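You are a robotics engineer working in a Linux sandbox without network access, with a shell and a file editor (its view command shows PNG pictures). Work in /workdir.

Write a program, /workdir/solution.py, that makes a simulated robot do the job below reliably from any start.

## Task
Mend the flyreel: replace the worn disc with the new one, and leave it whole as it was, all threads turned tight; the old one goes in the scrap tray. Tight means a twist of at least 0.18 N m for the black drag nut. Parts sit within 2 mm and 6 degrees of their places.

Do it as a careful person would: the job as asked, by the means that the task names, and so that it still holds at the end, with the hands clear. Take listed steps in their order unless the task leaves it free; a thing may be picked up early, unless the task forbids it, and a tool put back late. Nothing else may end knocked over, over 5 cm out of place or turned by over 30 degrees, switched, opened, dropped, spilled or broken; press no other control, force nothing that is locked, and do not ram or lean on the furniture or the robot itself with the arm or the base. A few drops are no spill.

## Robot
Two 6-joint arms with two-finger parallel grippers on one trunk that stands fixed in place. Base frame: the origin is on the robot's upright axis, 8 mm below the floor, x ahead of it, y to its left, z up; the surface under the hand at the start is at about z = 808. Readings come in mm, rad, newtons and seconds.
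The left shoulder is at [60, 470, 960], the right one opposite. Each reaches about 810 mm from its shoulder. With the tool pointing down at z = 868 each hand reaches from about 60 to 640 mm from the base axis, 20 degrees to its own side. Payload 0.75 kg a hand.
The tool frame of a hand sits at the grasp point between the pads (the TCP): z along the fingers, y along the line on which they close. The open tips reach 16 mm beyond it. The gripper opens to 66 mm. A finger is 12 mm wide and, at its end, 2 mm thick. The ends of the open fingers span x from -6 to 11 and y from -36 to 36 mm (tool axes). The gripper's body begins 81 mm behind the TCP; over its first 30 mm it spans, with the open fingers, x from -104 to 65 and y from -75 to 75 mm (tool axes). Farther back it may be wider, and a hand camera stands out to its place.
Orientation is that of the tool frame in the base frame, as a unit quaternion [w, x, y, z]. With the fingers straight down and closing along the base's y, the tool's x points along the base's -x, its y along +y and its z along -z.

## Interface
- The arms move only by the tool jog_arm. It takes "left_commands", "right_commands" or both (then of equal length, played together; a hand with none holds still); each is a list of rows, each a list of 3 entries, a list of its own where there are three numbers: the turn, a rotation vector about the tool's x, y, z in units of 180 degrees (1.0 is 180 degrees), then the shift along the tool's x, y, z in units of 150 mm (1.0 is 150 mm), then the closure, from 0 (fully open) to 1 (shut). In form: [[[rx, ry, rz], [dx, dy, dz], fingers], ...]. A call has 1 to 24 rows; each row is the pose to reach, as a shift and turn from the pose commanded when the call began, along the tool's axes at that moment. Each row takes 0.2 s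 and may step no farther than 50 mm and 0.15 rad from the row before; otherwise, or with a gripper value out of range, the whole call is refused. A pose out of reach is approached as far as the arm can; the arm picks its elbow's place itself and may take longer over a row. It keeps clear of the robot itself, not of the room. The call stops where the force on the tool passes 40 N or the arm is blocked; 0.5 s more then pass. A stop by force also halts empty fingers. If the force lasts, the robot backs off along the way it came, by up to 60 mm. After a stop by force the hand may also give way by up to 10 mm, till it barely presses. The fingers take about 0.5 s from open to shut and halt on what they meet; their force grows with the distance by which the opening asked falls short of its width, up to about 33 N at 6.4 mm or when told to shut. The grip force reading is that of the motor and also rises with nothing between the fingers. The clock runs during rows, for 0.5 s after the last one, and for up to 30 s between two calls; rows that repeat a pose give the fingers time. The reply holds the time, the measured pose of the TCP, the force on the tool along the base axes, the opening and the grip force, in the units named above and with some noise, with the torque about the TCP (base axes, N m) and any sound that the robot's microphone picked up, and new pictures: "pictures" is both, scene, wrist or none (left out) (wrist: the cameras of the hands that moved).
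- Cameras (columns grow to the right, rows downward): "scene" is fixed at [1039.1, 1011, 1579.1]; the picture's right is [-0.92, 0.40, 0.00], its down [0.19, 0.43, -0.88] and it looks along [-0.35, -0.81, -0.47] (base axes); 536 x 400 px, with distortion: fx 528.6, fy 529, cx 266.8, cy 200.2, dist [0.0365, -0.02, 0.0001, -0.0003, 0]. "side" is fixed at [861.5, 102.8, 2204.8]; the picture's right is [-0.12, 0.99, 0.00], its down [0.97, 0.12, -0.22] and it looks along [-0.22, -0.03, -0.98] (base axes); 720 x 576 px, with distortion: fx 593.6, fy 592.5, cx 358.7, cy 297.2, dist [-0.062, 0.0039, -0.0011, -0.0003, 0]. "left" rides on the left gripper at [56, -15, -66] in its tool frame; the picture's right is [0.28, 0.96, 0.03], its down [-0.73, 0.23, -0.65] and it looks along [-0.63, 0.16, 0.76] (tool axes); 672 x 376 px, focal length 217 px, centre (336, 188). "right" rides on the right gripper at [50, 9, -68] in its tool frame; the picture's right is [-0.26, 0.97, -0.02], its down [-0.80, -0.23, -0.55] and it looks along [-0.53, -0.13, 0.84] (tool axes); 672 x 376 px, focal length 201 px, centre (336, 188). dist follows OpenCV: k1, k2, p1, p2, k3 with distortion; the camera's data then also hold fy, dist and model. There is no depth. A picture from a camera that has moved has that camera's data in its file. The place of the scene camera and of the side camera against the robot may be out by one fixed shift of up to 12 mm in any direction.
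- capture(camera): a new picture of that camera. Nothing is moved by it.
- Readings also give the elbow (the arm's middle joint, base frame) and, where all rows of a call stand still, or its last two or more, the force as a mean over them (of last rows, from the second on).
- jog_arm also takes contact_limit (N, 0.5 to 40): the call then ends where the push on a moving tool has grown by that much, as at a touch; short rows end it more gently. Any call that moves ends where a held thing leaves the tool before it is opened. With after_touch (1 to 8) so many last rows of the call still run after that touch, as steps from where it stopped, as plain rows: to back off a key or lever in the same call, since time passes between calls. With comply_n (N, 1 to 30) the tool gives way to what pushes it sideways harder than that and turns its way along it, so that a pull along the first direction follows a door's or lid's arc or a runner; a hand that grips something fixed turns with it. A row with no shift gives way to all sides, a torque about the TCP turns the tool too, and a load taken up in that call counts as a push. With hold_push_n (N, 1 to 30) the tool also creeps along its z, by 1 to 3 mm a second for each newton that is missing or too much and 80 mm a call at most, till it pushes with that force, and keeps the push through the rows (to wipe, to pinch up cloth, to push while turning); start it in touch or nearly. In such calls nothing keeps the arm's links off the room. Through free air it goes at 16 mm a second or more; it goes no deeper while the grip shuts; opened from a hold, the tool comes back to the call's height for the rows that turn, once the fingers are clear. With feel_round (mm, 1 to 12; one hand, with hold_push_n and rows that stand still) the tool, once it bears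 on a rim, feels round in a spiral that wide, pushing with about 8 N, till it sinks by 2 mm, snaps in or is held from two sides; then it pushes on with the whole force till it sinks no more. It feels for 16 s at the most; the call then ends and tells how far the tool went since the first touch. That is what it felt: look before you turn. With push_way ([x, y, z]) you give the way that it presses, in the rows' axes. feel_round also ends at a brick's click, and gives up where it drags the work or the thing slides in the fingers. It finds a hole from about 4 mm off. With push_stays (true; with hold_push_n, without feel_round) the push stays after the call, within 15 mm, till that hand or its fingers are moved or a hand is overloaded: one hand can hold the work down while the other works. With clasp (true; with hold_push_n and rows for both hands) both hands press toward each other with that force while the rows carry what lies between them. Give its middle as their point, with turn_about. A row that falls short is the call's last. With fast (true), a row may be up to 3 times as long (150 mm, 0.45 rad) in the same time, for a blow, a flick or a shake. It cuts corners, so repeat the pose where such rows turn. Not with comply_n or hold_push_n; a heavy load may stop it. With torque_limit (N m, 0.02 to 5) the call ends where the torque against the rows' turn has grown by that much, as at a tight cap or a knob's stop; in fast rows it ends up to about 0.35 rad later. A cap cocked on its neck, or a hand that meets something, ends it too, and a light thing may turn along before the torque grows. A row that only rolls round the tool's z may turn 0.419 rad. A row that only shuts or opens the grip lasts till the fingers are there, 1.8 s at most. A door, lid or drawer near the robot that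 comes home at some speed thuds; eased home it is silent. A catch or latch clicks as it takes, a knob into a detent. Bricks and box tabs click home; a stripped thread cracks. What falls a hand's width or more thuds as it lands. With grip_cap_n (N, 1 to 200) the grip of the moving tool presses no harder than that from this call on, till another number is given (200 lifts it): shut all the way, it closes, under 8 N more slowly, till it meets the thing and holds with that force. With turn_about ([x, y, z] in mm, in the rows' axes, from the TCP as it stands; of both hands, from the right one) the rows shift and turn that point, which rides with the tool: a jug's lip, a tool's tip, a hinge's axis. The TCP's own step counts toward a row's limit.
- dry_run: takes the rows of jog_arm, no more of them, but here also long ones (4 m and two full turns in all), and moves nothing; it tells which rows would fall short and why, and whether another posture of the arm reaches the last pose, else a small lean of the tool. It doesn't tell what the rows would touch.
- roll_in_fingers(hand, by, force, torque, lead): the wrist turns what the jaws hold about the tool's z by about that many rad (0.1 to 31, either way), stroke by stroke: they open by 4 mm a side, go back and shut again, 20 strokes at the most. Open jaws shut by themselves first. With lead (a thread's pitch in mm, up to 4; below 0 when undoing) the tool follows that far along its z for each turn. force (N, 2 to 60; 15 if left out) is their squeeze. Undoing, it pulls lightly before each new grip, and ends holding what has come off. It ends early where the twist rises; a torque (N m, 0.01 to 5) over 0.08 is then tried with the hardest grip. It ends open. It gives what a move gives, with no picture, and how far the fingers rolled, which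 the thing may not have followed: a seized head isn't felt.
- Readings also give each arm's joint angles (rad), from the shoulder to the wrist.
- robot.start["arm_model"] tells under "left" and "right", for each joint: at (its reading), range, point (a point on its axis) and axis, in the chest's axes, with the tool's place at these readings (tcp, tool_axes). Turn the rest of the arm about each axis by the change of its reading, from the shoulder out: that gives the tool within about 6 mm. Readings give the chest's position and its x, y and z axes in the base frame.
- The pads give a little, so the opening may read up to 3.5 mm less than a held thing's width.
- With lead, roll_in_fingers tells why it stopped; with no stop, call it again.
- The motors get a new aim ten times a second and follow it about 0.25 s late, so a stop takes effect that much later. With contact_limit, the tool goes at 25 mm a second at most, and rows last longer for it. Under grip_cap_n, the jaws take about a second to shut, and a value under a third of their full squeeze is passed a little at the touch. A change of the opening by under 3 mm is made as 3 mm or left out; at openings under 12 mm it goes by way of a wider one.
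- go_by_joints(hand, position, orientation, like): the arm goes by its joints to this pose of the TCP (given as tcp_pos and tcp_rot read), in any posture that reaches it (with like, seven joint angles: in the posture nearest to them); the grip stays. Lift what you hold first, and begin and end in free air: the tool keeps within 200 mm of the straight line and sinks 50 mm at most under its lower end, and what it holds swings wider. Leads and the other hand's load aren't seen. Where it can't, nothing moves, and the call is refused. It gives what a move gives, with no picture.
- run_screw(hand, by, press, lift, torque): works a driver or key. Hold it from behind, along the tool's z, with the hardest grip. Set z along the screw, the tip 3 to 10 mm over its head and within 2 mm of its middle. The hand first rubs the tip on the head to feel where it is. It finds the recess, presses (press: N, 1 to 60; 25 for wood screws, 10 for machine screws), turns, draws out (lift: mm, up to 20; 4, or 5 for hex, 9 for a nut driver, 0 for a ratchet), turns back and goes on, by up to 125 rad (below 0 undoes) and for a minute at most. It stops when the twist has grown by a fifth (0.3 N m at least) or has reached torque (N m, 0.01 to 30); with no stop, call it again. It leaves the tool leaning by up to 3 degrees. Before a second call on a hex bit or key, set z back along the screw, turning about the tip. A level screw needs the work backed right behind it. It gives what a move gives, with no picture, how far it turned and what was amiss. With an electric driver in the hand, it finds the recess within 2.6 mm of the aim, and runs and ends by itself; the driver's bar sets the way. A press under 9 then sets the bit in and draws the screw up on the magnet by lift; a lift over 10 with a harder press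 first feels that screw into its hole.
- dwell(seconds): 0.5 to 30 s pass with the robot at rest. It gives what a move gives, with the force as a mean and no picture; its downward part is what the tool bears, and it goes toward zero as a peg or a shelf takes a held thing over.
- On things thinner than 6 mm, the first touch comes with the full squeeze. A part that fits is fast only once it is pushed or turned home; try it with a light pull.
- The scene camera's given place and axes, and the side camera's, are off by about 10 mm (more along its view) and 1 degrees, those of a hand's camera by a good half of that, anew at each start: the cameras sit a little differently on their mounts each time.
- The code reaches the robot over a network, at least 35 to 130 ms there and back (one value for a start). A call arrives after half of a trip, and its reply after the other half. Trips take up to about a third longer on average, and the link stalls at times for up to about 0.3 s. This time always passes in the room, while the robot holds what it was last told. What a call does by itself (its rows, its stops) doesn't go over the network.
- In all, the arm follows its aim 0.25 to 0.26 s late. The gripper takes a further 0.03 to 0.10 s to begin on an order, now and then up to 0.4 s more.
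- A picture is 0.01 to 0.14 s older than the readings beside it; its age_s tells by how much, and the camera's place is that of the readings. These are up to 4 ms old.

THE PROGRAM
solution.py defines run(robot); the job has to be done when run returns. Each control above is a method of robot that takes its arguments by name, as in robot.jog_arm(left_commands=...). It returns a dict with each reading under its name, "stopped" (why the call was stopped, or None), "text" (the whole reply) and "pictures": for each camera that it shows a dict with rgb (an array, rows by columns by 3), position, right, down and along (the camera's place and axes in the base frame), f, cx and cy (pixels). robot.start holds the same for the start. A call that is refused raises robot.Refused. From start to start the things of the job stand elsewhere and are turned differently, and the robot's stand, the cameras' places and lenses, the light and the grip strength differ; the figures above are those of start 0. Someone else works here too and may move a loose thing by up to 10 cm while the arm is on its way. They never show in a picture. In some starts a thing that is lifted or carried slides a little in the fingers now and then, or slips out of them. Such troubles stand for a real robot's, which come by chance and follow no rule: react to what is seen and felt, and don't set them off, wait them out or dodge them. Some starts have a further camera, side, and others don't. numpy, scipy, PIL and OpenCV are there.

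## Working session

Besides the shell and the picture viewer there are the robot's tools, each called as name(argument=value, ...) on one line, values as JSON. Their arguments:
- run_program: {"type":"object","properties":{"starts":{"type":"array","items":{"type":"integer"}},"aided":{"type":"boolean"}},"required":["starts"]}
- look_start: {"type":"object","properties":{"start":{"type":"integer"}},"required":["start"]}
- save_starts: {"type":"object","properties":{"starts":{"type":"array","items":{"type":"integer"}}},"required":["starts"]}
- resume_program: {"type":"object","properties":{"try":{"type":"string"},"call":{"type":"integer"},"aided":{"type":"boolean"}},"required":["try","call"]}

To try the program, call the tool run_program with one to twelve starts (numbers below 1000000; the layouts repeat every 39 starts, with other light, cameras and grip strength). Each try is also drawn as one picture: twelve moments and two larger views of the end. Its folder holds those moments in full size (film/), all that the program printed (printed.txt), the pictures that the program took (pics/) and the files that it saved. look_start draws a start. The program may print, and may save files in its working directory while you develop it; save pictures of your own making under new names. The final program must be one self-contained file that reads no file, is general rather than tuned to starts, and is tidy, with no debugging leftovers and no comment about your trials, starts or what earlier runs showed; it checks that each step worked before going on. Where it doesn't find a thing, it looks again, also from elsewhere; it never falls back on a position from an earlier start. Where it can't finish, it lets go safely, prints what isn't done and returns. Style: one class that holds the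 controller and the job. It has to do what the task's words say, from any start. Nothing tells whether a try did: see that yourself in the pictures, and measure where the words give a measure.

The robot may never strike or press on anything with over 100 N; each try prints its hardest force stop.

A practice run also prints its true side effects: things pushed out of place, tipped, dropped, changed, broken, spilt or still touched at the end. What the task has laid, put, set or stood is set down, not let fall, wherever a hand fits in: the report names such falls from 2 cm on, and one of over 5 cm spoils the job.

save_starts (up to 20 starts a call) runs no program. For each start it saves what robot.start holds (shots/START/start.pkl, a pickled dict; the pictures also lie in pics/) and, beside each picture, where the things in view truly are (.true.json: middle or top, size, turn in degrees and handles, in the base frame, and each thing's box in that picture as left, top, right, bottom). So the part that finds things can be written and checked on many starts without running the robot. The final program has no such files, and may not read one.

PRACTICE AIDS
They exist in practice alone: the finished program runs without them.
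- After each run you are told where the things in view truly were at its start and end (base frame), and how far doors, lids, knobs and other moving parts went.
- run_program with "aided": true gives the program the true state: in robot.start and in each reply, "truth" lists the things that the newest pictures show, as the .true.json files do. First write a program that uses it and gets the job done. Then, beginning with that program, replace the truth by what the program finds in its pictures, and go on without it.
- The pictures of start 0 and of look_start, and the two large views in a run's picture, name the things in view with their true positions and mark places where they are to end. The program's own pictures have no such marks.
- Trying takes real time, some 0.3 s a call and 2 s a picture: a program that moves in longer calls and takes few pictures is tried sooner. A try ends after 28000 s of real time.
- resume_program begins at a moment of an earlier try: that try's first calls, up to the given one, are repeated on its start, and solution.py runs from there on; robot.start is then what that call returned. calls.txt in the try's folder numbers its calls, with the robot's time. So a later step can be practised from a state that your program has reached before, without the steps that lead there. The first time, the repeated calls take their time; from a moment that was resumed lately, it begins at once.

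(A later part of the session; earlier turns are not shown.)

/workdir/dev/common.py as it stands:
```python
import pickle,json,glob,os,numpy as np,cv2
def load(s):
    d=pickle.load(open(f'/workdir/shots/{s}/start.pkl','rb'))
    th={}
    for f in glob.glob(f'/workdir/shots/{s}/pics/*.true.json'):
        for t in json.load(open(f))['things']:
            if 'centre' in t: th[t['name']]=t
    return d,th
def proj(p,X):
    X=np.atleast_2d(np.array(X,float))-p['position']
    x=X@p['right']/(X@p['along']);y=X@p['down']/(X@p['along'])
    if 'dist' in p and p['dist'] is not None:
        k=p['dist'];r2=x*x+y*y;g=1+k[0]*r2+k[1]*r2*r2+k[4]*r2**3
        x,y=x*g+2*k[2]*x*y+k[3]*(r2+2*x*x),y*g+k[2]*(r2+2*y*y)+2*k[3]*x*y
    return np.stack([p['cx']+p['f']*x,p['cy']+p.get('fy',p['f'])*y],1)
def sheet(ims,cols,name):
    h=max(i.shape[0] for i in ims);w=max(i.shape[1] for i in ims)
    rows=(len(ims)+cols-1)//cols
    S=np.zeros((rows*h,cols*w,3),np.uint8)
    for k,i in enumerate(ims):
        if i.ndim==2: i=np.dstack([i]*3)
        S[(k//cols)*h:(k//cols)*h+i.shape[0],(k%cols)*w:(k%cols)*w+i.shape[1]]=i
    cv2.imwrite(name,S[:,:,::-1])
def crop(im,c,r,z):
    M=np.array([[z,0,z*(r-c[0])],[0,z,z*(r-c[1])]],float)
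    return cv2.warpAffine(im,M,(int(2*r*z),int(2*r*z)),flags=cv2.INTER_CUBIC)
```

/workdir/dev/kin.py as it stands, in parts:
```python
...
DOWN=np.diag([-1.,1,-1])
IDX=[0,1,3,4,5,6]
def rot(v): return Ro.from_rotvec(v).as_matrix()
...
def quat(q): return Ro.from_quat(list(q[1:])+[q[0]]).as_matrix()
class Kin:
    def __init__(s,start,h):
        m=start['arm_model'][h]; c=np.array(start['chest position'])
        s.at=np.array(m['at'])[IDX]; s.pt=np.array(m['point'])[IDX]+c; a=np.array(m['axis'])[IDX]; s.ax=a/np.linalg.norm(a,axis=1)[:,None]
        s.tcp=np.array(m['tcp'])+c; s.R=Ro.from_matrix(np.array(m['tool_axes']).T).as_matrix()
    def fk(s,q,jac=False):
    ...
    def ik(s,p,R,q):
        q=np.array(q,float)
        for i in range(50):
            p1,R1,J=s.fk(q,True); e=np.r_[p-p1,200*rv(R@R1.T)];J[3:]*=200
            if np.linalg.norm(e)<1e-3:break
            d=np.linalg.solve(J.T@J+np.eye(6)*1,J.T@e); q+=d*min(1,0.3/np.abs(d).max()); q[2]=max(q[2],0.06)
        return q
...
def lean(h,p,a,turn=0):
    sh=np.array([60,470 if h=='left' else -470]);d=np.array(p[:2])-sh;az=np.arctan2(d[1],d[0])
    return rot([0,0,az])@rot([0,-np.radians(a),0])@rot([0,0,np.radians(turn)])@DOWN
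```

View /workdir/v/a.png

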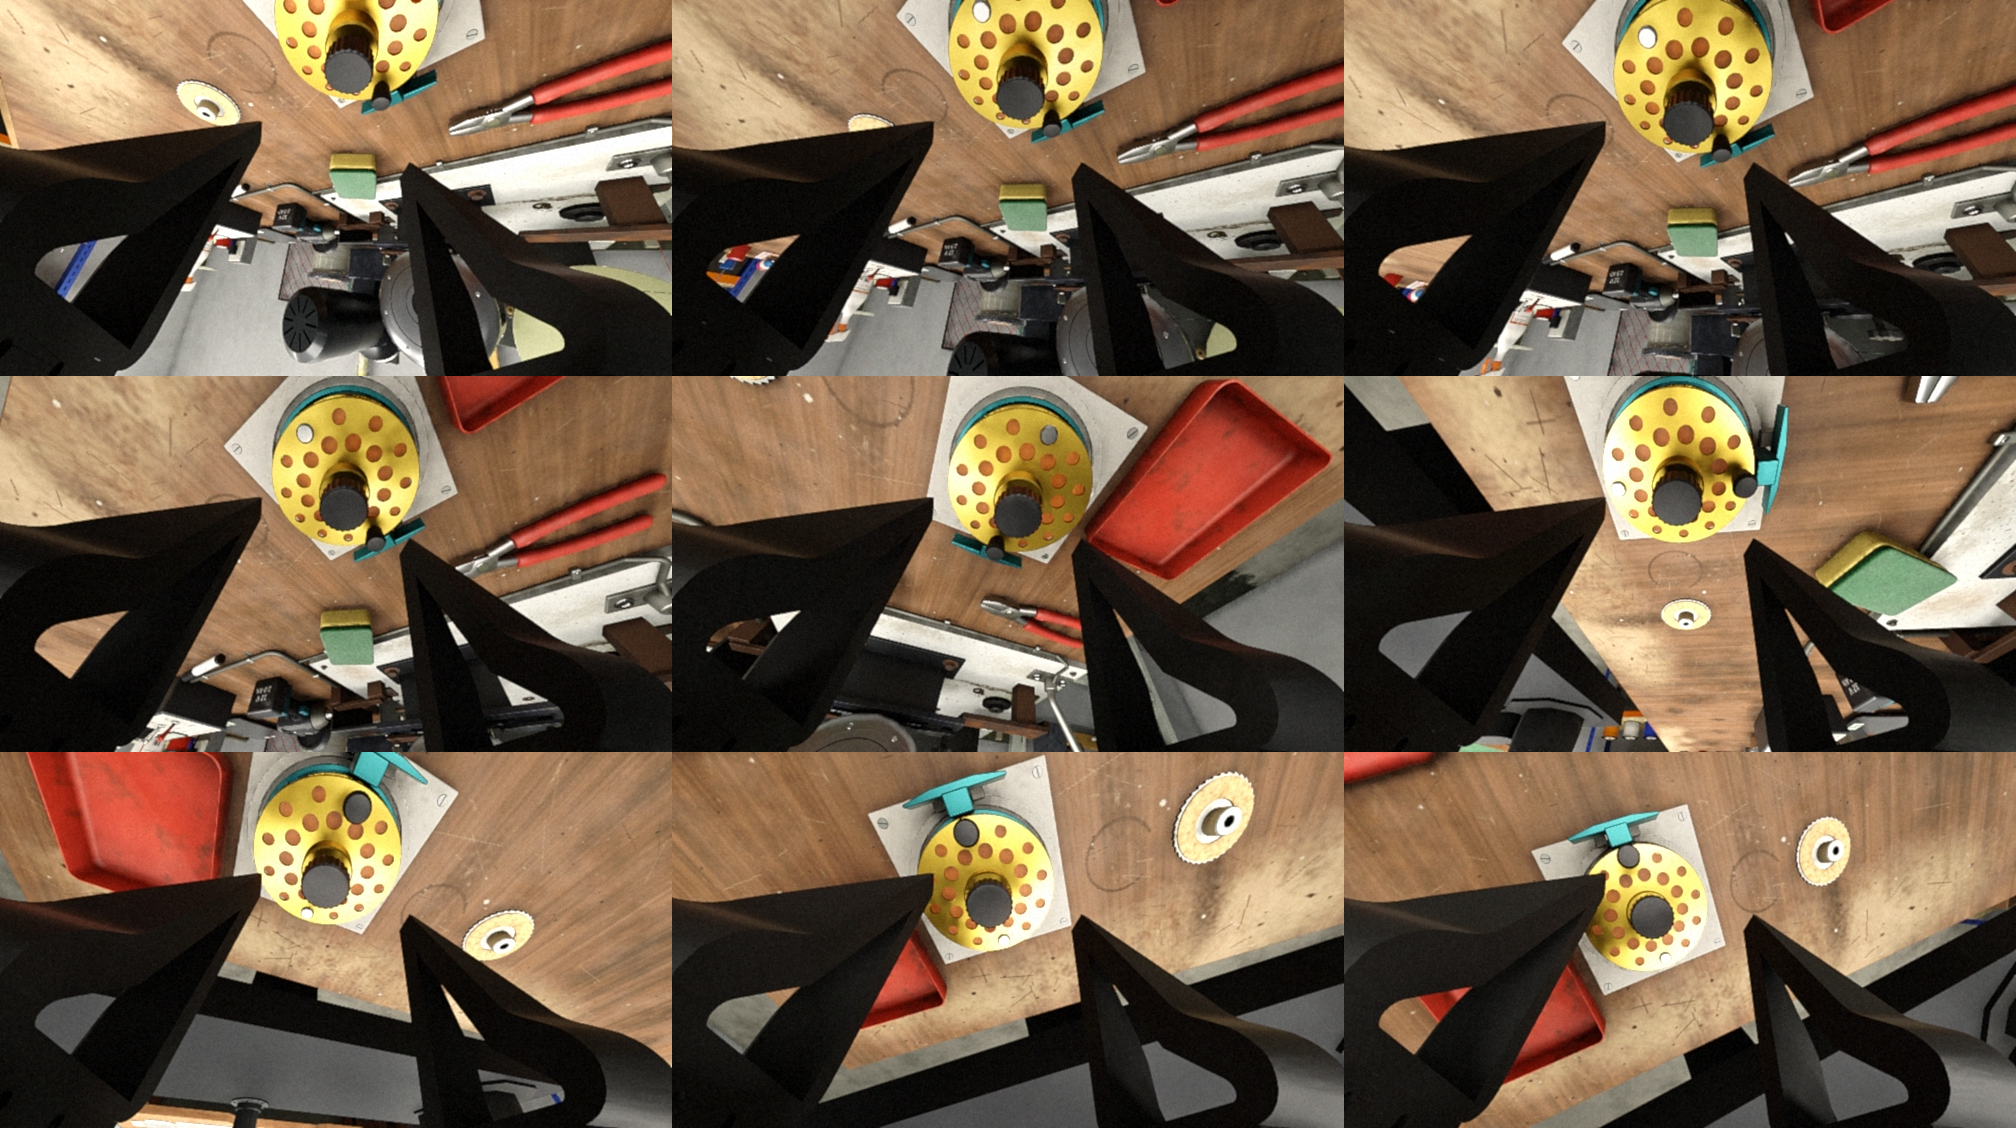

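```bash
cd /workdir; cat > dev/a.py <<'E'
from common import *
from kin import *
np.set_printoptions(suppress=True,linewidth=200,precision=1)
L=pickle.load(open('/workdir/runs/004_start0/log.pkl','rb'))
K=Kin(L[0][2],'left');t0=0
A=lean('left',[427,38],0)@DOWN
pc=None
for n,(name,k,o) in enumerate(L):
    if 'cmd' not in o or o['cmd'][0]!='left': continue
    q=np.array(o['left_joint angles'])[IDX];qc=K.ik(*o['cmd'][1:],q)
    p,R,J=K.fk(q,True);J[:3]/=1000
    if pc is None: pc=o['cmd'][1]
    if 20<n<80: print(n,'%.1f'%(o['time']-t0),'cmd',A.T@(o['cmd'][1]-pc),'err',A.T@(o['left_tcp_pos']-o['cmd'][1]),np.round((q-qc)*1000).astype(int),'F',A.T@o['left_ft_force'])
    t0=o['time']
E
python3 dev/a.py
```

```text
21 0.8 cmd [-0.3 17.  -0. ] err [-0.1 -2.5  1.1] [ 3 -1  1  5  3 -6] F [-4.2 -0.3  1.1]
22 0.8 cmd [-0.2 13.6 -0. ] err [-0.3  1.3  1.1] [-3 -1  1  2  1  3] F [-6.8 -1.   0.3]
23 0.8 cmd [-0.1 10.2 -0. ] err [-0.5  1.7  1.1] [-4 -1  1  2  1  1] F [-7.9 -0.5 -0.3]
24 0.8 cmd [-0.   6.8 -0. ] err [-0.2  1.5  1.2] [-3 -3  1  2  1  1] F [-6.7 -0.8  0.9]
25 0.8 cmd [-0.   3.4 -0. ] err [-0.3  1.7  1.1] [-4 -3  1  2  1  1] F [-8.8  0.4 -0.7]
26 0.8 cmd [-0. -0. -0.] err [-0.2  2.7  0.9] [-5 -1 -2  2  6  1] F [-14.1   0.3  -2. ]
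27 0.8 cmd [-0.1  0.  -3.4] err [0.2 2.6 4.4] [-5 -7 -2  2  4 -6] F [-4.   0.5  2. ]
28 0.8 cmd [-0.3  0.  -6.8] err [0.1 2.3 3.9] [-5 -5 -2  2  3 -4] F [-5.3  0.7  1.5]
29 0.8 cmd [ -0.4   0.  -10.2] err [0.6 2.4 3.5] [-5 -4 -2  2  1 -4] F [-5.2 -0.2  1.5]
30 0.8 cmd [ -0.6   0.  -13.6] err [0.7 1.8 4.4] [-5 -6 -2  2  1 -4] F [-4.5  0.6  2.2]
31 0.8 cmd [ -0.8   0.  -17. ] err [0.8 1.2 3.8] [-1 -5 -2 -3  1  3] F [-3.9 -0.1  1.5]
32 0.8 cmd [ -1.    0.  -20.4] err [1.1 1.  3.7] [-1 -4 -2 -2 -1  3] F [-2.1 -0.3  3.5]
33 0.8 cmd [ -1.2   0.  -23.8] err [1.9 1.  6. ] [-1 -8 -2 -2 -4  3] F [ 1.8 -0.4  3.9]
34 0.8 cmd [ -1.    0.  -20.4] err [1.1 1.1 2.1] [-1 -2 -2 -2 -1  3] F [-5.1  0.3 -0.6]
35 0.8 cmd [ -0.8   0.  -17. ] err [ 0.2  0.8 -1.4] [-1  4 -2 -2  1  3] F [-1.8 -0.  -0.5]
36 0.8 cmd [ -0.6   0.  -13.6] err [-0.4  0.7 -5. ] [-1 10 -2  0  3  3] F [ 0.7 -0.4 -1.3]
37 0.8 cmd [ -0.4   0.  -10.2] err [-0.6  0.6 -8.4] [-1 16 -2  0  3  3] F [ 0.5  0.5 -1.1]
38 0.8 cmd [-0.3  0.  -6.8] err [ -1.3   0.8 -11.4] [-1 22 -6  0 11  3] F [-2.4 -0.5 -4.9]
39 0.8 cmd [-0.1  0.  -3.4] err [  0.7   0.8 -11.7] [-1 24 -4  0  1  3] F [13.3  0.2 -1.7]
40 0.8 cmd [-0. -0. -0.] err [  0.6   0.7 -12. ] [-1 25 -4  0  1  4] F [11.8  0.1 -3. ]
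41 0.8 cmd [ 0.1 -0.   3.4] err [  0.2   0.5 -11.5] [-1 24 -4  0  4 -1] F [12.1 -0.9 -3. ]
42 0.8 cmd [ 0.2 -0.   6.8] err [  0.2   0.9 -10.6] [-1 21 -4 -2  4 -1] F [12.9  0.8 -3. ]
43 0.8 cmd [ 0.2 -0.  10.2] err [  0.9   0.5 -10.7] [-1 22 -2 -2 -1 -1] F [16.6  0.3  0.2]
44 0.8 cmd [ 0.3 -0.  13.6] err [ -0.7   0.5 -14.3] [-1 26  0  0  4 -1] F [ 4.4 -0.4 -5.6]
45 0.8 cmd [ 0.3 -0.  17. ] err [ -0.1   0.7 -13.8] [-1 25  0  0  1 -1] F [10.1 -0.3 -2.6]
46 0.8 cmd [ 0.3 -0.  13.6] err [  0.    0.7 -10.3] [-1 19  0  0  1 -1] F [ 6.1 -0.4 -2.9]
47 0.8 cmd [ 0.2 -0.  10.2] err [-0.3  0.4 -7.1] [-1 13  0  2  3 -1] F [-4.4 -0.4 -3.5]
48 0.8 cmd [ 0.2 -0.   6.8] err [ 0.4  0.5 -3.1] [-1  7  0  2 -1 -1] F [5.4 0.3 2. ]
49 0.8 cmd [ 0.1 -0.   3.4] err [0.  0.4 0.1] [-1  1  0  2  1 -1] F [-2.9 -1.1 -1. ]
50 0.7 cmd [-0. -0. -0.] err [0.4 0.5 3.6] [-1 -5 -2  2  1 -1] F [-3.1  0.   1.6]
51 0.8 cmd [-1.5  0.  -2.2] err [1.6 0.7 3.9] [-1 -1 -6 -2  3 -1] F [-4.9 -1.2  1.3]
52 0.9 cmd [-3.1  0.  -4.5] err [3.4 0.3 5.8] [ -1  -1 -12   2   3  -2] F [3.7 0.4 4.2]
53 0.7 cmd [-4.7  0.  -6.7] err [2.5 0.4 3.7] [ -1   2 -15   2   8  -2] F [-5.1  0.3  1.2]
54 0.9 cmd [-6.2  0.  -8.9] err [2.3 0.5 2.6] [ -1   2 -10   2   3  -4] F [6.2 0.5 3.6]
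55 0.7 cmd [ -7.8   0.  -11.1] err [2.6 0.1 3.1] [ -1   2 -11   3   1  -4] F [ 5.4 -0.6  3. ]
56 0.8 cmd [ -9.4   0.  -13.3] err [2.3 0.4 2.3] [-1  2 -8  0  1 -4] F [5.9 0.3 2.4]
57 0.9 cmd [-11.1   0.  -15.5] err [2.8 0.1 3. ] [ -1   2 -11   2   1  -6] F [5.2 0.7 2.9]
58 0.7 cmd [ -9.4   0.  -13.3] err [-0.1  0.1  0.2] [-1  2 -5  3  8 -6] F [-10.6  -0.6  -1.5]
59 0.8 cmd [ -7.8   0.  -11.1] err [-0.4  0.5 -0.2] [-1  2 -4  0 10 -6] F [-13.3  -0.8  -3. ]
60 0.8 cmd [-6.2  0.  -8.9] err [-1.4 -0.1 -1.8] [-1  2  0  2  6 -8] F [-11.5   0.4  -1.1]
61 0.8 cmd [-4.7  0.  -6.7] err [ 0.1  0.6 -1.3] [-1  2  1  0 -3  3] F [-0.7  0.1  0.8]
62 0.8 cmd [-3.1  0.  -4.5] err [-1.2  0.8 -2.5] [-1  2  3  0  3  3] F [-11.2   0.4  -1.7]
63 0.8 cmd [-1.5  0.  -2.2] err [-0.3  0.6 -1.7] [-1  2  2  0 -3  3] F [-4.9  0.5 -0.2]
64 0.8 cmd [-0. -0. -0.] err [-1.7  0.8 -3.2] [-1  2  7 -2  1  4] F [-12.1  -0.3  -3.5]
65 0.9 cmd [ 1.5 -0.   2.3] err [-1.   0.6 -0.3] [-1  2 -5  0 13  1] F [-9.8  0.6  0. ]
66 0.8 cmd [ 3.  -0.   4.5] err [-1.3 -0.  -1.9] [-1  2  1  3  6 -8] F [-6.7  0.3 -0.8]
67 0.8 cmd [ 4.5 -0.   6.8] err [-1.8  0.6 -3.5] [-1  2  5  0  3  3] F [-9.3  0.  -1.3]
68 0.8 cmd [ 6.  -0.   9.1] err [-1.3  0.6 -2.3] [-1  2  3  0  6  3] F [-12.1  -0.1  -1.8]
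69 0.8 cmd [ 7.5 -0.  11.4] err [-0.9  0.5 -2.7] [-1  2  3  0  1  3] F [-5.8  0.7 -0.4]
70 1.0 cmd [ 6.  -0.   9.1] err [-0.2  0.7 -0.8] [-1  2 -3  0  4  3] F [-4.8 -0.2 -0.8]
71 0.8 cmd [ 4.5 -0.   6.8] err [2.1 0.4 1.8] [-1  2 -9  0  1  3] F [ 4.5 -0.6  2.7]
72 0.8 cmd [ 3.  -0.   4.5] err [3.  0.3 3.3] [ -1   2 -11   2  -1   1] F [ 4.  -0.9  2.5]
73 0.8 cmd [ 1.5 -0.   2.3] err [3.5 0.5 3.8] [ -1   2 -12   0  -1   1] F [3.6 0.9 4.9]
74 0.8 cmd [-0. -0. -0.] err [2.7 1.  2.8] [ -1   2 -11  -3  -1   3] F [ 4.1 -0.1  2.5]
75 0.8 cmd [ 0.  -1.9  0. ] err [1.7 1.4 1.2] [-1  2 -6 -5 -1  1] F [ 4.9 -0.6  3.2]
76 0.8 cmd [ 0.  -3.7  0. ] err [2.  1.5 1.2] [-1  2 -6 -7 -1  1] F [1.8 0.2 1.6]
77 0.8 cmd [ 0.  -5.6  0.1] err [1.1 0.9 0.9] [-1  2 -6 -1  3 -2] F [-5.5 -1.1 -0.1]
78 0.8 cmd [ 0.  -7.4  0.2] err [-0.   0.8  0.4] [-1  2 -7 -3 11 -4] F [-13.3  -0.1  -2.2]
79 0.8 cmd [ 0.1 -9.3  0.3] err [0.  1.  0.7] [-1  2 -7 -4  8  3] F [-6.4  1.1  0.5]
```

```bash
cd /workdir; cat > dev/a.py <<'E'
from common import *
from kin import *
L=pickle.load(open('/workdir/runs/004_start0/log.pkl','rb'))
ims=[]
for n,c in [(149,(345,110)),(151,(345,100)),(153,(320,100))]:
    ims.append(crop(L[n][2]['pictures']['left']['rgb'],c,115,3.3))
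L=pickle.load(open('/workdir/runs/003_start0/log.pkl','rb'))
ims.append(crop(L[-1][2]['pictures']['right']['rgb'],(340,150),76,5))
sheet(ims,2,'/workdir/v/a.png')
E
python3 dev/a.py
```

```text
(no output)
```

View /workdir/v/a.png

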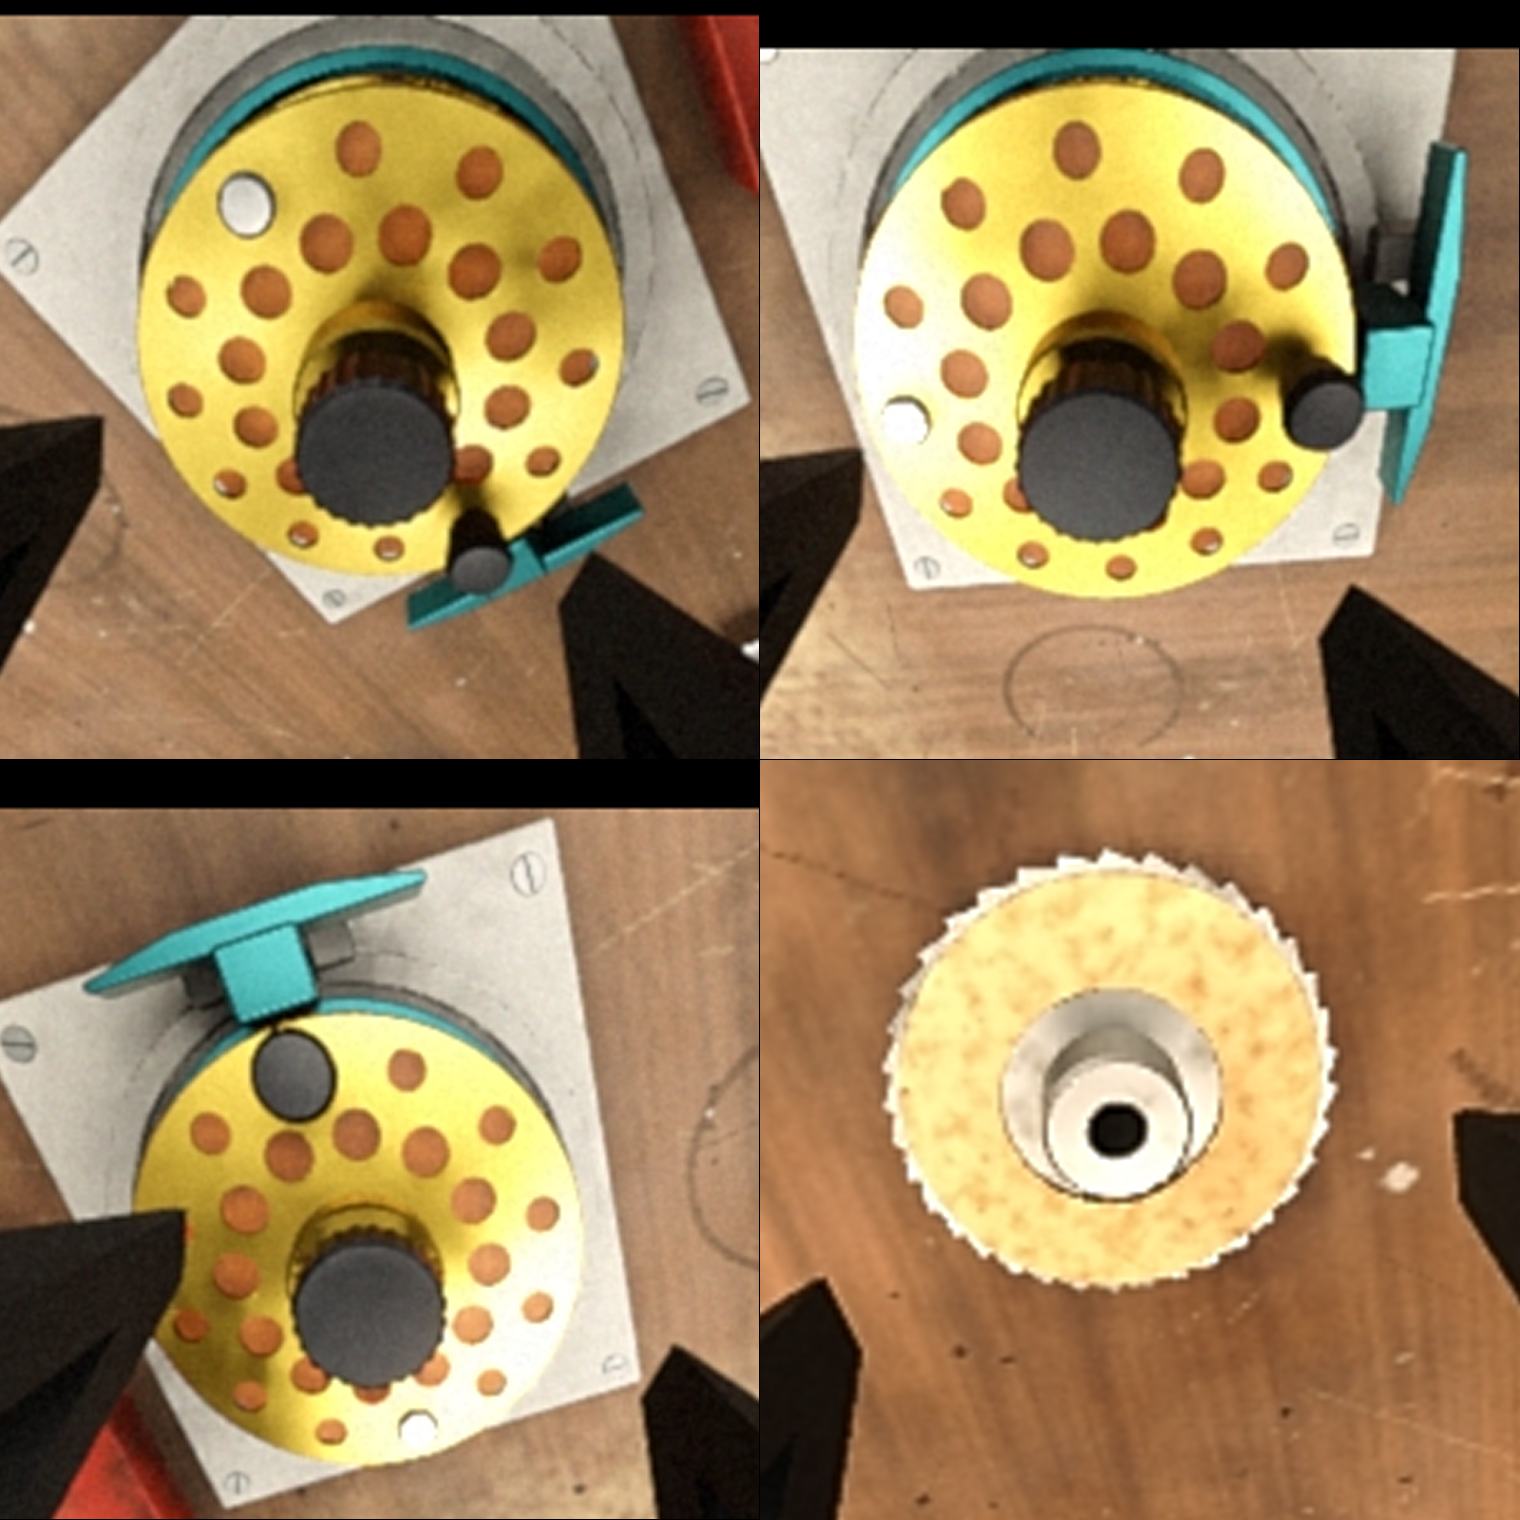

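```bash
cd /workdir; cat > dev/geo.py <<'E'
from common import *
from kin import *
from scipy.optimize import least_squares
from scipy import ndimage as ni
np.set_printoptions(suppress=True,linewidth=200,precision=2)
def campose(p):
    return np.array(p['position']),Ro.from_matrix(np.array([p['right'],p['down'],p['along']]).T).as_matrix()
def pr(p,cam,X):
    Y=(X-cam[0])@cam[1]; return np.stack([p['cx']+p['f']*Y[:,0]/Y[:,2],p['cy']+p['f']*Y[:,1]/Y[:,2]],1)-0.5
def circ(c,r,n,a0=0,a1=360):
    a=np.radians(np.linspace(a0,a1,n,endpoint=False)); return np.array(c)+r*np.stack([np.cos(a),np.sin(a),0*a],1),np.stack([-np.sin(a),np.cos(a),0*a],1)
def line(a,b,n):
    a=np.array(a,float);b=np.array(b,float);t=(np.arange(n)+.5)[:,None]/n; return a+(b-a)*t,np.tile((b-a)/np.linalg.norm(b-a),(n,1))
def cat(l): return np.vstack([a[0] for a in l]),np.vstack([a[1] for a in l])
def edges(p,cam,P,T,w):
    if 'lab' not in p:
        p['lab']=cv2.GaussianBlur(cv2.cvtColor(p['rgb'].astype(np.float32)/255,cv2.COLOR_RGB2Lab),(0,0),0.6)
    u=pr(p,cam,P);t=pr(p,cam,P+0.1*T)-u;t/=np.linalg.norm(t,axis=1)[:,None];n=np.stack([t[:,1],-t[:,0]],1)
    o=np.arange(-w-1,w+1.01,0.25);g=(u[:,None]+n[:,None]*o[None,:,None]).astype(np.float32)
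    S=cv2.remap(p['lab'],g[...,0],g[...,1],cv2.INTER_CUBIC)
    G=np.linalg.norm(S[:,8:]-S[:,:-8],axis=2);o=o[4:-4]
    k=(G*np.exp(-0.5*(o/w)**2)).argmax(1);st=G[np.arange(len(k)),k]
    ok=(st>8)&(u[:,0]>w+2)&(u[:,1]>w+2)&(u[:,0]<669-w)&(u[:,1]<373-w)&(k>0)&(k<len(o)-1)
    return u+n*o[k][:,None],n,ok
def draw(p,cam,P,c,r,z):
    im=crop(p['rgb'],c,r,z)
    for u in (pr(p,cam,P)-c+r)*z: 
        if abs(u).max()<5000: cv2.circle(im,(int(round(u[0])),int(round(u[1]))),1,(0,0,255),-1)
    return im
def bundle(pics,cams,model,g,free,ws=(6,4,3,2,1.5,1.5)):
    for w in ws:
        E=[edges(p,c,*model(g,i),w) for i,(p,c) in enumerate(zip(pics,cams))]
        def un(x):
            g2=dict(g);g2.update({k:g[k]+v for k,v in zip(free,x)});x=x[len(free):].reshape(-1,6)
            return g2,[(c[0]+d[:3],rot(d[3:]/100)@c[1]) for c,d in zip(cams,x)]
        def f(x):
            g2,cs=un(x)
            return np.concatenate([(((pr(p,c,model(g2,i)[0])-e[0])*e[1]).sum(1))[e[2]] for i,(p,c,e) in enumerate(zip(pics,cs,E))]+[x*0.02])
        r=least_squares(f,np.zeros(len(free)+6*len(cams)),loss='cauchy',f_scale=w/5,max_nfev=15)
        g,cams=un(r.x)
    print('med',np.median(np.abs(r.fun)),{k:round(float(g[k]),2) for k in free})
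    return g,cams
def spool(g):
    l=[circ([0,0,g['zt']],g['R'],90)]
    for k in range(12):
        a=np.radians(30*k+g['yaw'])
        if k%6: l.append(circ([g['ro']*np.cos(a),g['ro']*np.sin(a),g['zt']],g['ho'],10))
        a+=np.radians(g['ai']); l.append(circ([g['ri']*np.cos(a),g['ri']*np.sin(a),g['zt']],g['hi'],10))
    return l
def plate(g):
    c=[[g['x1'],g['y1'],g['zp']],[-g['x0'],g['y1'],g['zp']],[-g['x0'],-g['y0'],g['zp']],[g['x1'],-g['y0'],g['zp']]]
    return [line(c[i],c[(i+1)%4],40) for i in range(4)]
E
cat > dev/a.py <<'E'
from geo import *
L=pickle.load(open('/workdir/runs/004_start0/log.pkl','rb'))
N=[2,147,148,149,150,151,152,153,154]
pics=[L[n][2]['pictures']['left'] for n in N]
p=pics[3]
uv=np.array([(358,148),(479,172),(559,259),(578,367),(542,461),(388,548),(303,534),(230,483),(184,400),(186,296)])/3.3-115+[345,110]
a=np.radians([150,120,90,60,30,-30,-60,-90,-120,-150]);X=np.stack([36*np.cos(a),36*np.sin(a),0*a+43],1)
O=np.array([427,38,808.]);Rz=rot([0,0,np.radians(-2)])
rd=[(Rz.T@(campose(q)[0]-O),Rz.T@campose(q)[1]) for q in pics]
c0=rd[3]
r=least_squares(lambda x:(pr(p,(c0[0]+x[:3],rot(x[3:])@c0[1]),X)-uv).ravel(),np.zeros(6));x=r.x;print(x[:3],np.degrees(x[3:]),np.abs(r.fun).max())
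cams=[(c[0]+x[:3],rot(x[3:])@c[1]) for c in rd]
def back(p,c,uv,z):
    d=np.c_[(uv+0.5-[p['cx'],p['cy']])/p['f'],np.ones(len(uv))]@c[1].T;return c[0]+d*((z-c[0][2])/d[:,2])[:,None]
B=back(p,cams[3],np.array([(404,235),(326,243),(474,271),(137,330),(625,320),(404,205),(358,120)])/3.3-115+[345,110],43);print(np.hypot(B[:,0],B[:,1]),np.degrees(np.arctan2(B[:,1],B[:,0])))
print(back(p,cams[3],np.array([(332,623),(749,402)])/3.3-115+[345,110],2))
g=dict(zt=43,R=45.5,yaw=0,ro=36,ho=3.3,ai=15,ri=25,hi=4,x0=58,x1=58,y0=58,y1=58,zp=2,zn=73,rn=13)
model=lambda g,i:cat(spool(g)+plate(g)+[circ([0,0,g['zn']],g['rn'],40)])
sheet([draw(q,c,model(g,0)[0],np.array([345,100]),120,2) for q,c in zip(pics,cams)],3,'/workdir/v/a.png')
pickle.dump((pics,cams,rd,g),open('/workdir/dev/t.pkl','wb'))
E
python3 dev/a.py
```

```text
[ 6.42 -1.38 -3.39] [-1.13 -0.22 -4.58] 0.17688198810462552
[24.58 24.6  24.68 43.28 43.7  28.69 39.44] [ 135.17  164.91  104.9  -137.7    69.74  136.92  149.54]
[[ 67.81 -63.24   2.  ]
 [ 68.07  61.43   2.  ]]
```

View /workdir/v/a.png

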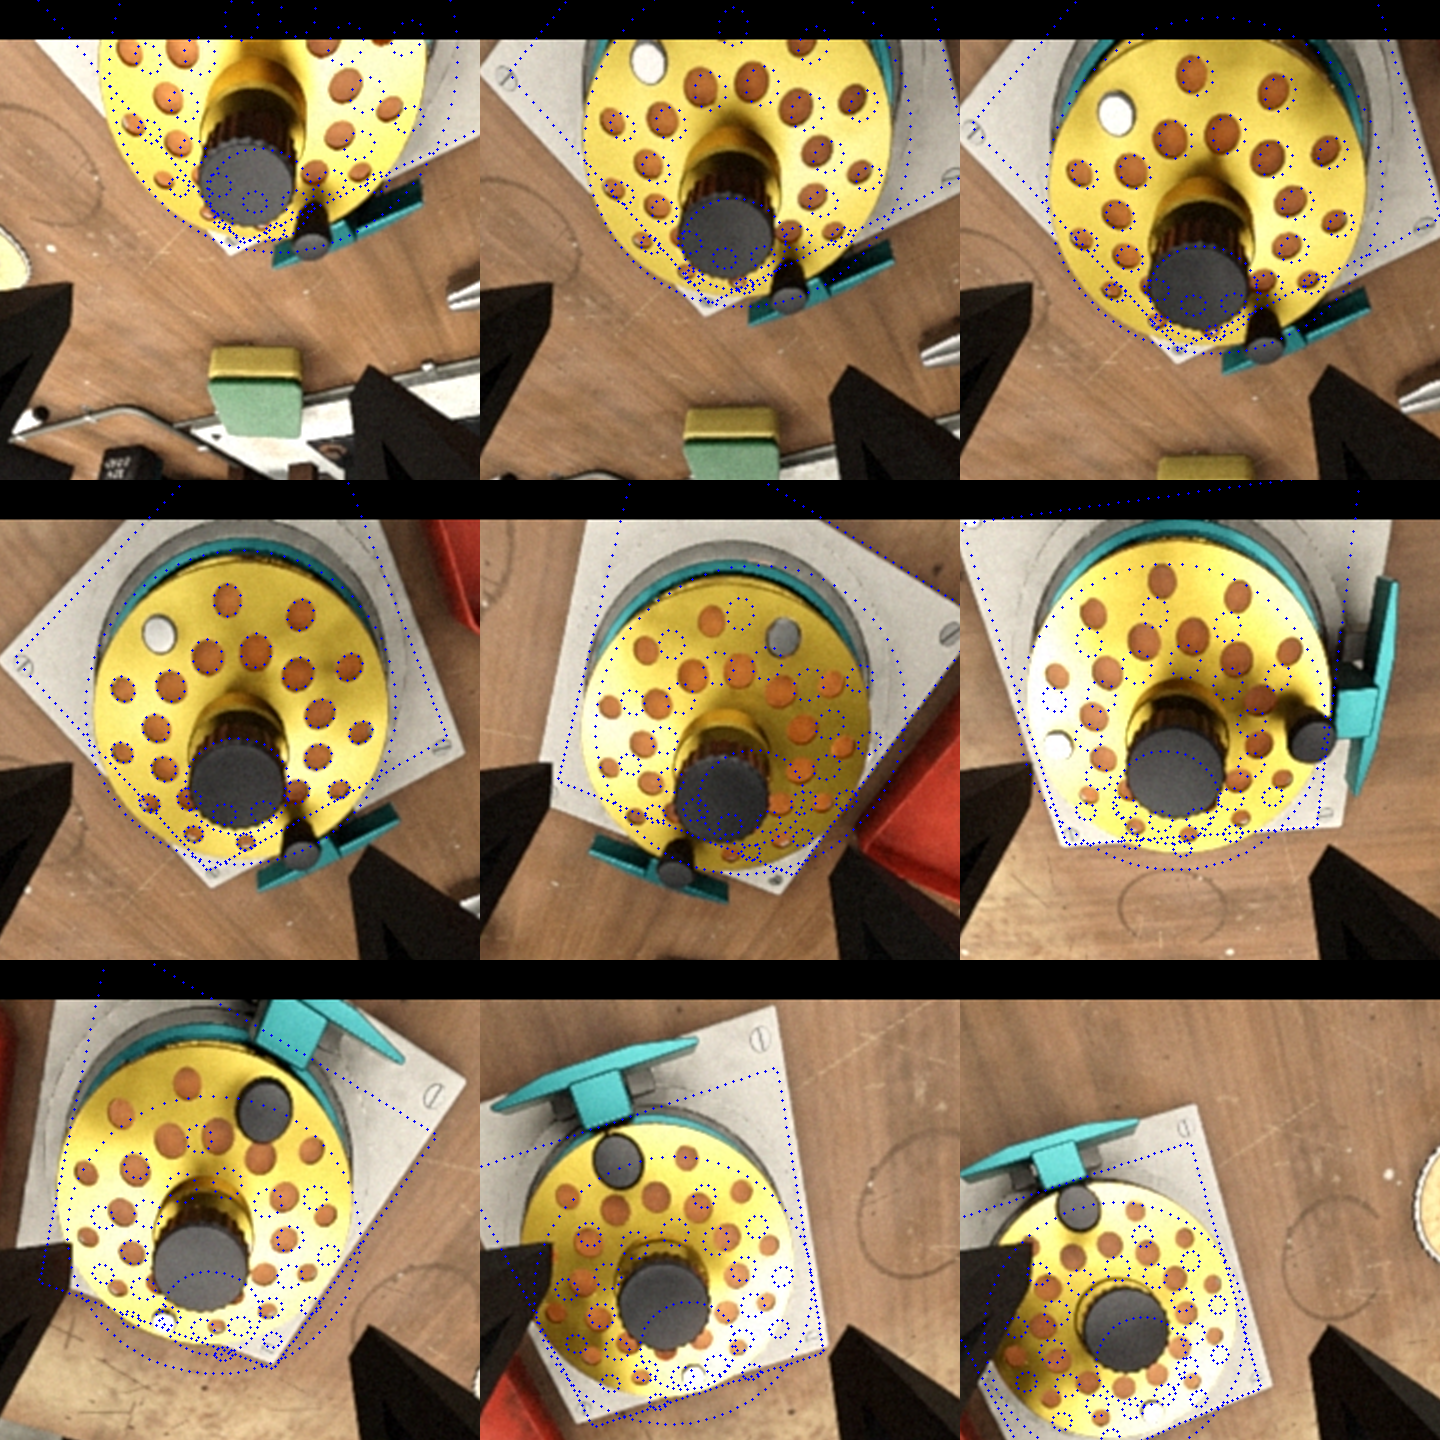

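```bash
cd /workdir; cat >> dev/geo.py <<'E'
def omap(p,sig=1.5):
    key=('om',sig)
    if key not in p:
        lab=cv2.GaussianBlur(cv2.cvtColor(p['rgb'].astype(np.float32)/255,cv2.COLOR_RGB2Lab),(0,0),0.9)
        gx=cv2.Sobel(lab,cv2.CV_32F,1,0)/8;gy=cv2.Sobel(lab,cv2.CV_32F,0,1)/8
        a=(gx*gx-gy*gy).sum(2);b=2*(gx*gy).sum(2);m=np.hypot(a,b)+16
        p[key]=cv2.GaussianBlur(np.dstack([a/m,b/m]),(0,0),sig)
    return p[key]
def search(p,cam,P,T,rx=16,st=1.5,zs=(-9,-6,-3,0,3,6,9),yaws=(-6,-3,0,3,6)):
    M=omap(p);best=(-1,)
    a=np.arange(-rx,rx+.1,st);D=np.stack(np.meshgrid(a,a,zs),-1).reshape(-1,3)
    for y in yaws:
        Q=rot([0,0,np.radians(y)]);c=(Q@cam[0],Q@cam[1])
        t=pr(p,c,P+.1*T)-pr(p,c,P);an=2*np.arctan2(t[:,1],t[:,0])
        u=pr(p,c,(P[None]+D[:,None]).reshape(-1,3)).reshape(len(D),-1,2).astype(np.float32)
        S=cv2.remap(M,u[...,0],u[...,1],cv2.INTER_LINEAR)
        s=-(S[...,0]*np.cos(an)+S[...,1]*np.sin(an)).mean(1);k=s.argmax()
        if s[k]>best[0]: best=(s[k],(c[0]-D[k],c[1]))
    return best
E
cat > dev/a.py <<'E'
from geo import *
pics,cams,rd,g=pickle.load(open('/workdir/dev/t.pkl','rb'))
k=45.3/43.5
g=dict(zt=43,R=45.3,yaw=0,ro=36*k,ho=3.4*k,ai=15,ri=24.6*k,hi=4.1*k,x0=62,x1=68,y0=63,y1=63,zp=2,zn=73,rn=13)
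model=lambda g,i:cat(spool(g))
cams=[search(p,c,*model(g,0))[1] for p,c in zip(pics,cams)]
g,cams=bundle(pics,cams,model,g,['ro','ho','ri','hi'],ws=(4,3,2,1.5))
model=lambda g,i:cat(spool(g)+plate(g)+[circ([0,0,g['zn']],g['rn'],40)])
g,cams=bundle(pics,cams,model,g,['ro','ho','ri','hi','x0','x1','y0','y1','zp','zn','rn','yaw'],ws=(8,6,4,3,2,1.5))
sheet([draw(q,c,model(g,0)[0],np.array([345,100]),130,2) for q,c in zip(pics,cams)][2:8],3,'/workdir/v/a.png')
L=pickle.load(open('/workdir/runs/004_start0/log.pkl','rb'))
N=[2,147,148,149,150,151,152,153,154]
for n,c,r in zip(N,cams,rd):
    R=rot([0,0,np.radians(2)])@quat(L[n][2]['left_tcp_rot']);w=np.degrees(rv(c[1]@r[1].T))
    print(n,'base',c[0]-r[0],w,'tool',R.T@(c[0]-r[0]),R.T@w)
pickle.dump((pics,cams,rd,g),open('/workdir/dev/t2.pkl','wb'))
E
time python3 dev/a.py
```

```text
med 0.022247773433063913 {'ro': 37.6, 'ho': 3.52, 'ri': 25.67, 'hi': 4.47}
med 0.015113801942000038 {'ro': 37.59, 'ho': 3.52, 'ri': 25.67, 'hi': 4.47, 'x0': 63.75, 'x1': 66.99, 'y0': 63.42, 'y1': 63.23, 'zp': 6.3, 'zn': 72.52, 'rn': 12.98, 'yaw': 0.01}
2 base [3.52 1.26 4.21] [ 0.19 -1.69 -4.05] tool [-3.06  3.46 -3.21] [ 0.44 -1.02  4.25]
147 base [3.99 0.81 3.  ] [-0.53 -1.19 -4.4 ] tool [-2.8   3.5  -2.34] [ 0.65 -1.19  4.38]
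148 base [3.92 0.66 2.77] [-0.7  -0.83 -4.5 ] tool [-2.59  3.35 -2.35] [ 0.63 -1.08  4.46]
149 base [4.55 0.37 2.09] [-1.29 -0.21 -4.64] tool [-2.79  3.62 -2.09] [ 0.71 -1.1   4.64]
150 base [-0.62  4.7   2.92] [-1.65 -0.45 -4.66] tool [-0.35  4.72 -2.93] [ 1.7  -0.1   4.66]
151 base [ 3.72 -5.7   1.91] [-1.   -0.36 -4.62] tool [-4.31  5.27 -1.91] [-0.64 -0.83  4.62]
152 base [-2.47 -8.59  3.21] [-0.9  -0.7  -4.59] tool [-4.3   7.84 -3.21] [-1.02  0.49  4.59]
153 base [-7.06 -5.72  4.74] [-0.22 -1.76 -4.24] tool [-2.52  8.72 -4.76] [-0.37  1.31  4.39]
154 base [-7.93 -4.72  5.32] [ 0.6  -2.72 -3.62] tool [-2.19  8.82 -5.55] [-0.11  1.44  4.34]
real	0m21.407s
user	0m27.731s
sys	0m0.523s
```

View /workdir/v/a.png

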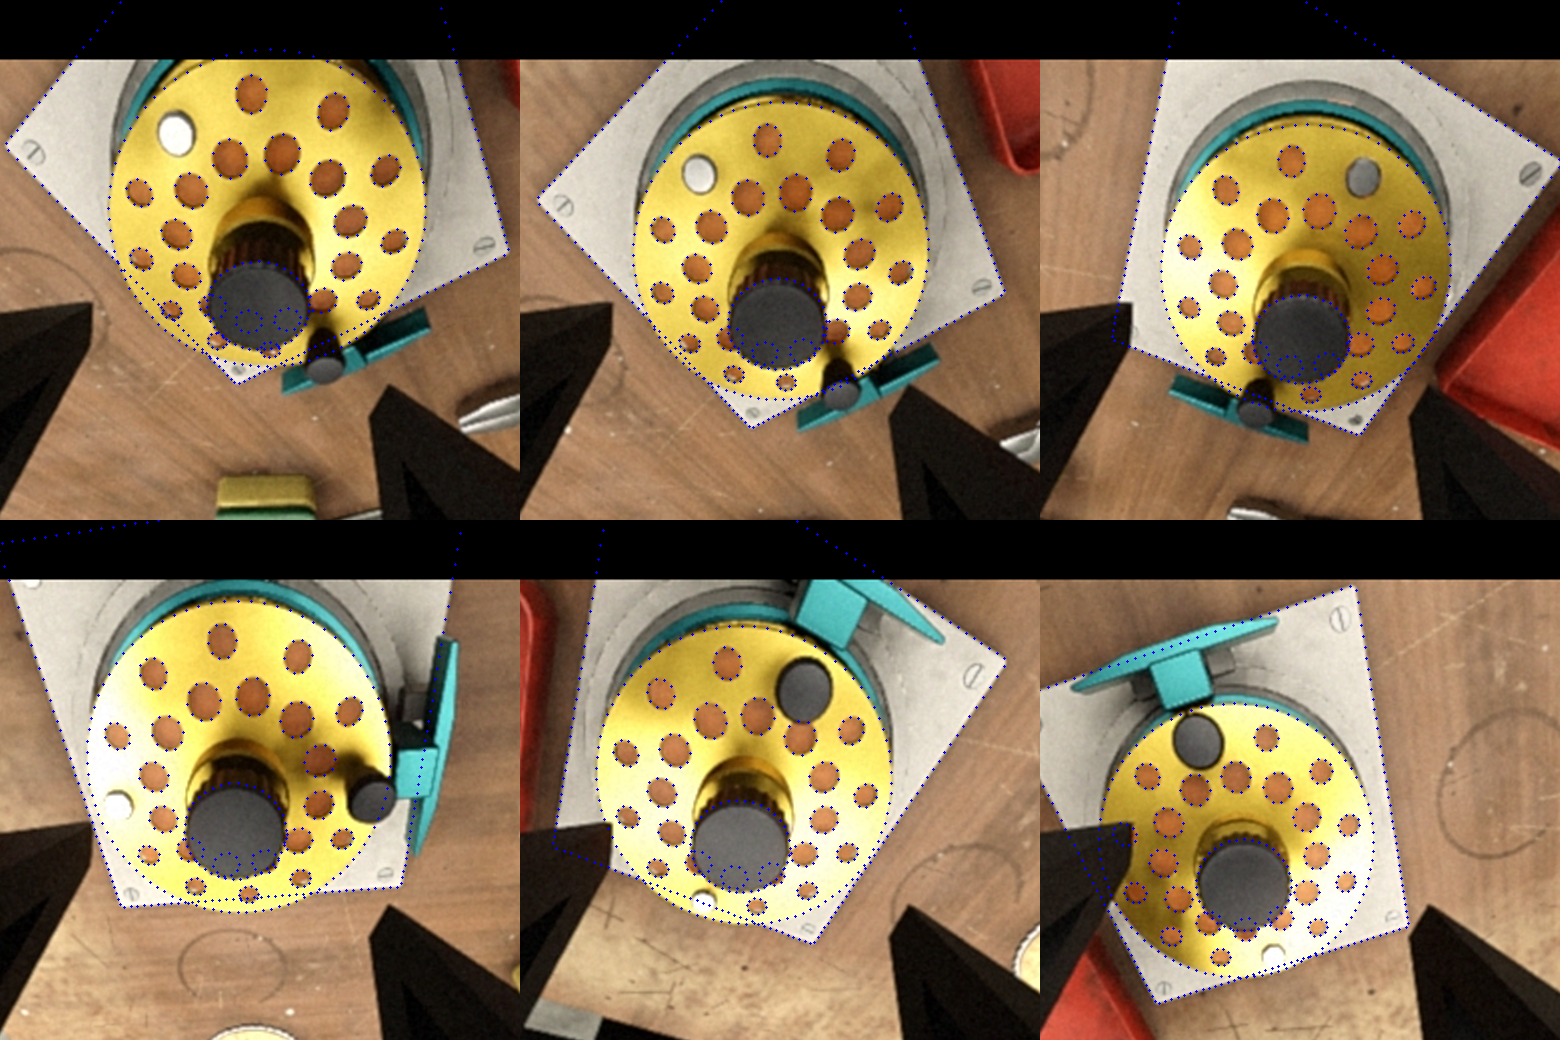

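```bash
cd /workdir; cat > dev/a.py <<'E'
from geo import *
ims=[]
for s in [0,3,6,9,12,15]:
    d,th=load(s)
    for c in ['left','right']:
        p=d['pictures'][c];R=quat(d[c+'_tcp_rot']);cp=campose(p);cam=(R.T@(cp[0]-d[c+'_tcp_pos']),R.T@cp[1])
        for sg in (-1,1):
            P=np.array([[x,sg*33,16] for x in (-6,-3,0,3,6)],float)
            q=dict(p);q['rgb']=(255*(p['rgb']/255)**0.5).astype(np.uint8)
            ims.append(draw(q,cam,P,pr(p,cam,P)[2]+[sg*8,8],32,4))
sheet(ims,6,'/workdir/v/a.png')
E
time python3 dev/a.py
```

```text
real	0m0.688s
user	0m0.696s
sys	0m0.108s
```

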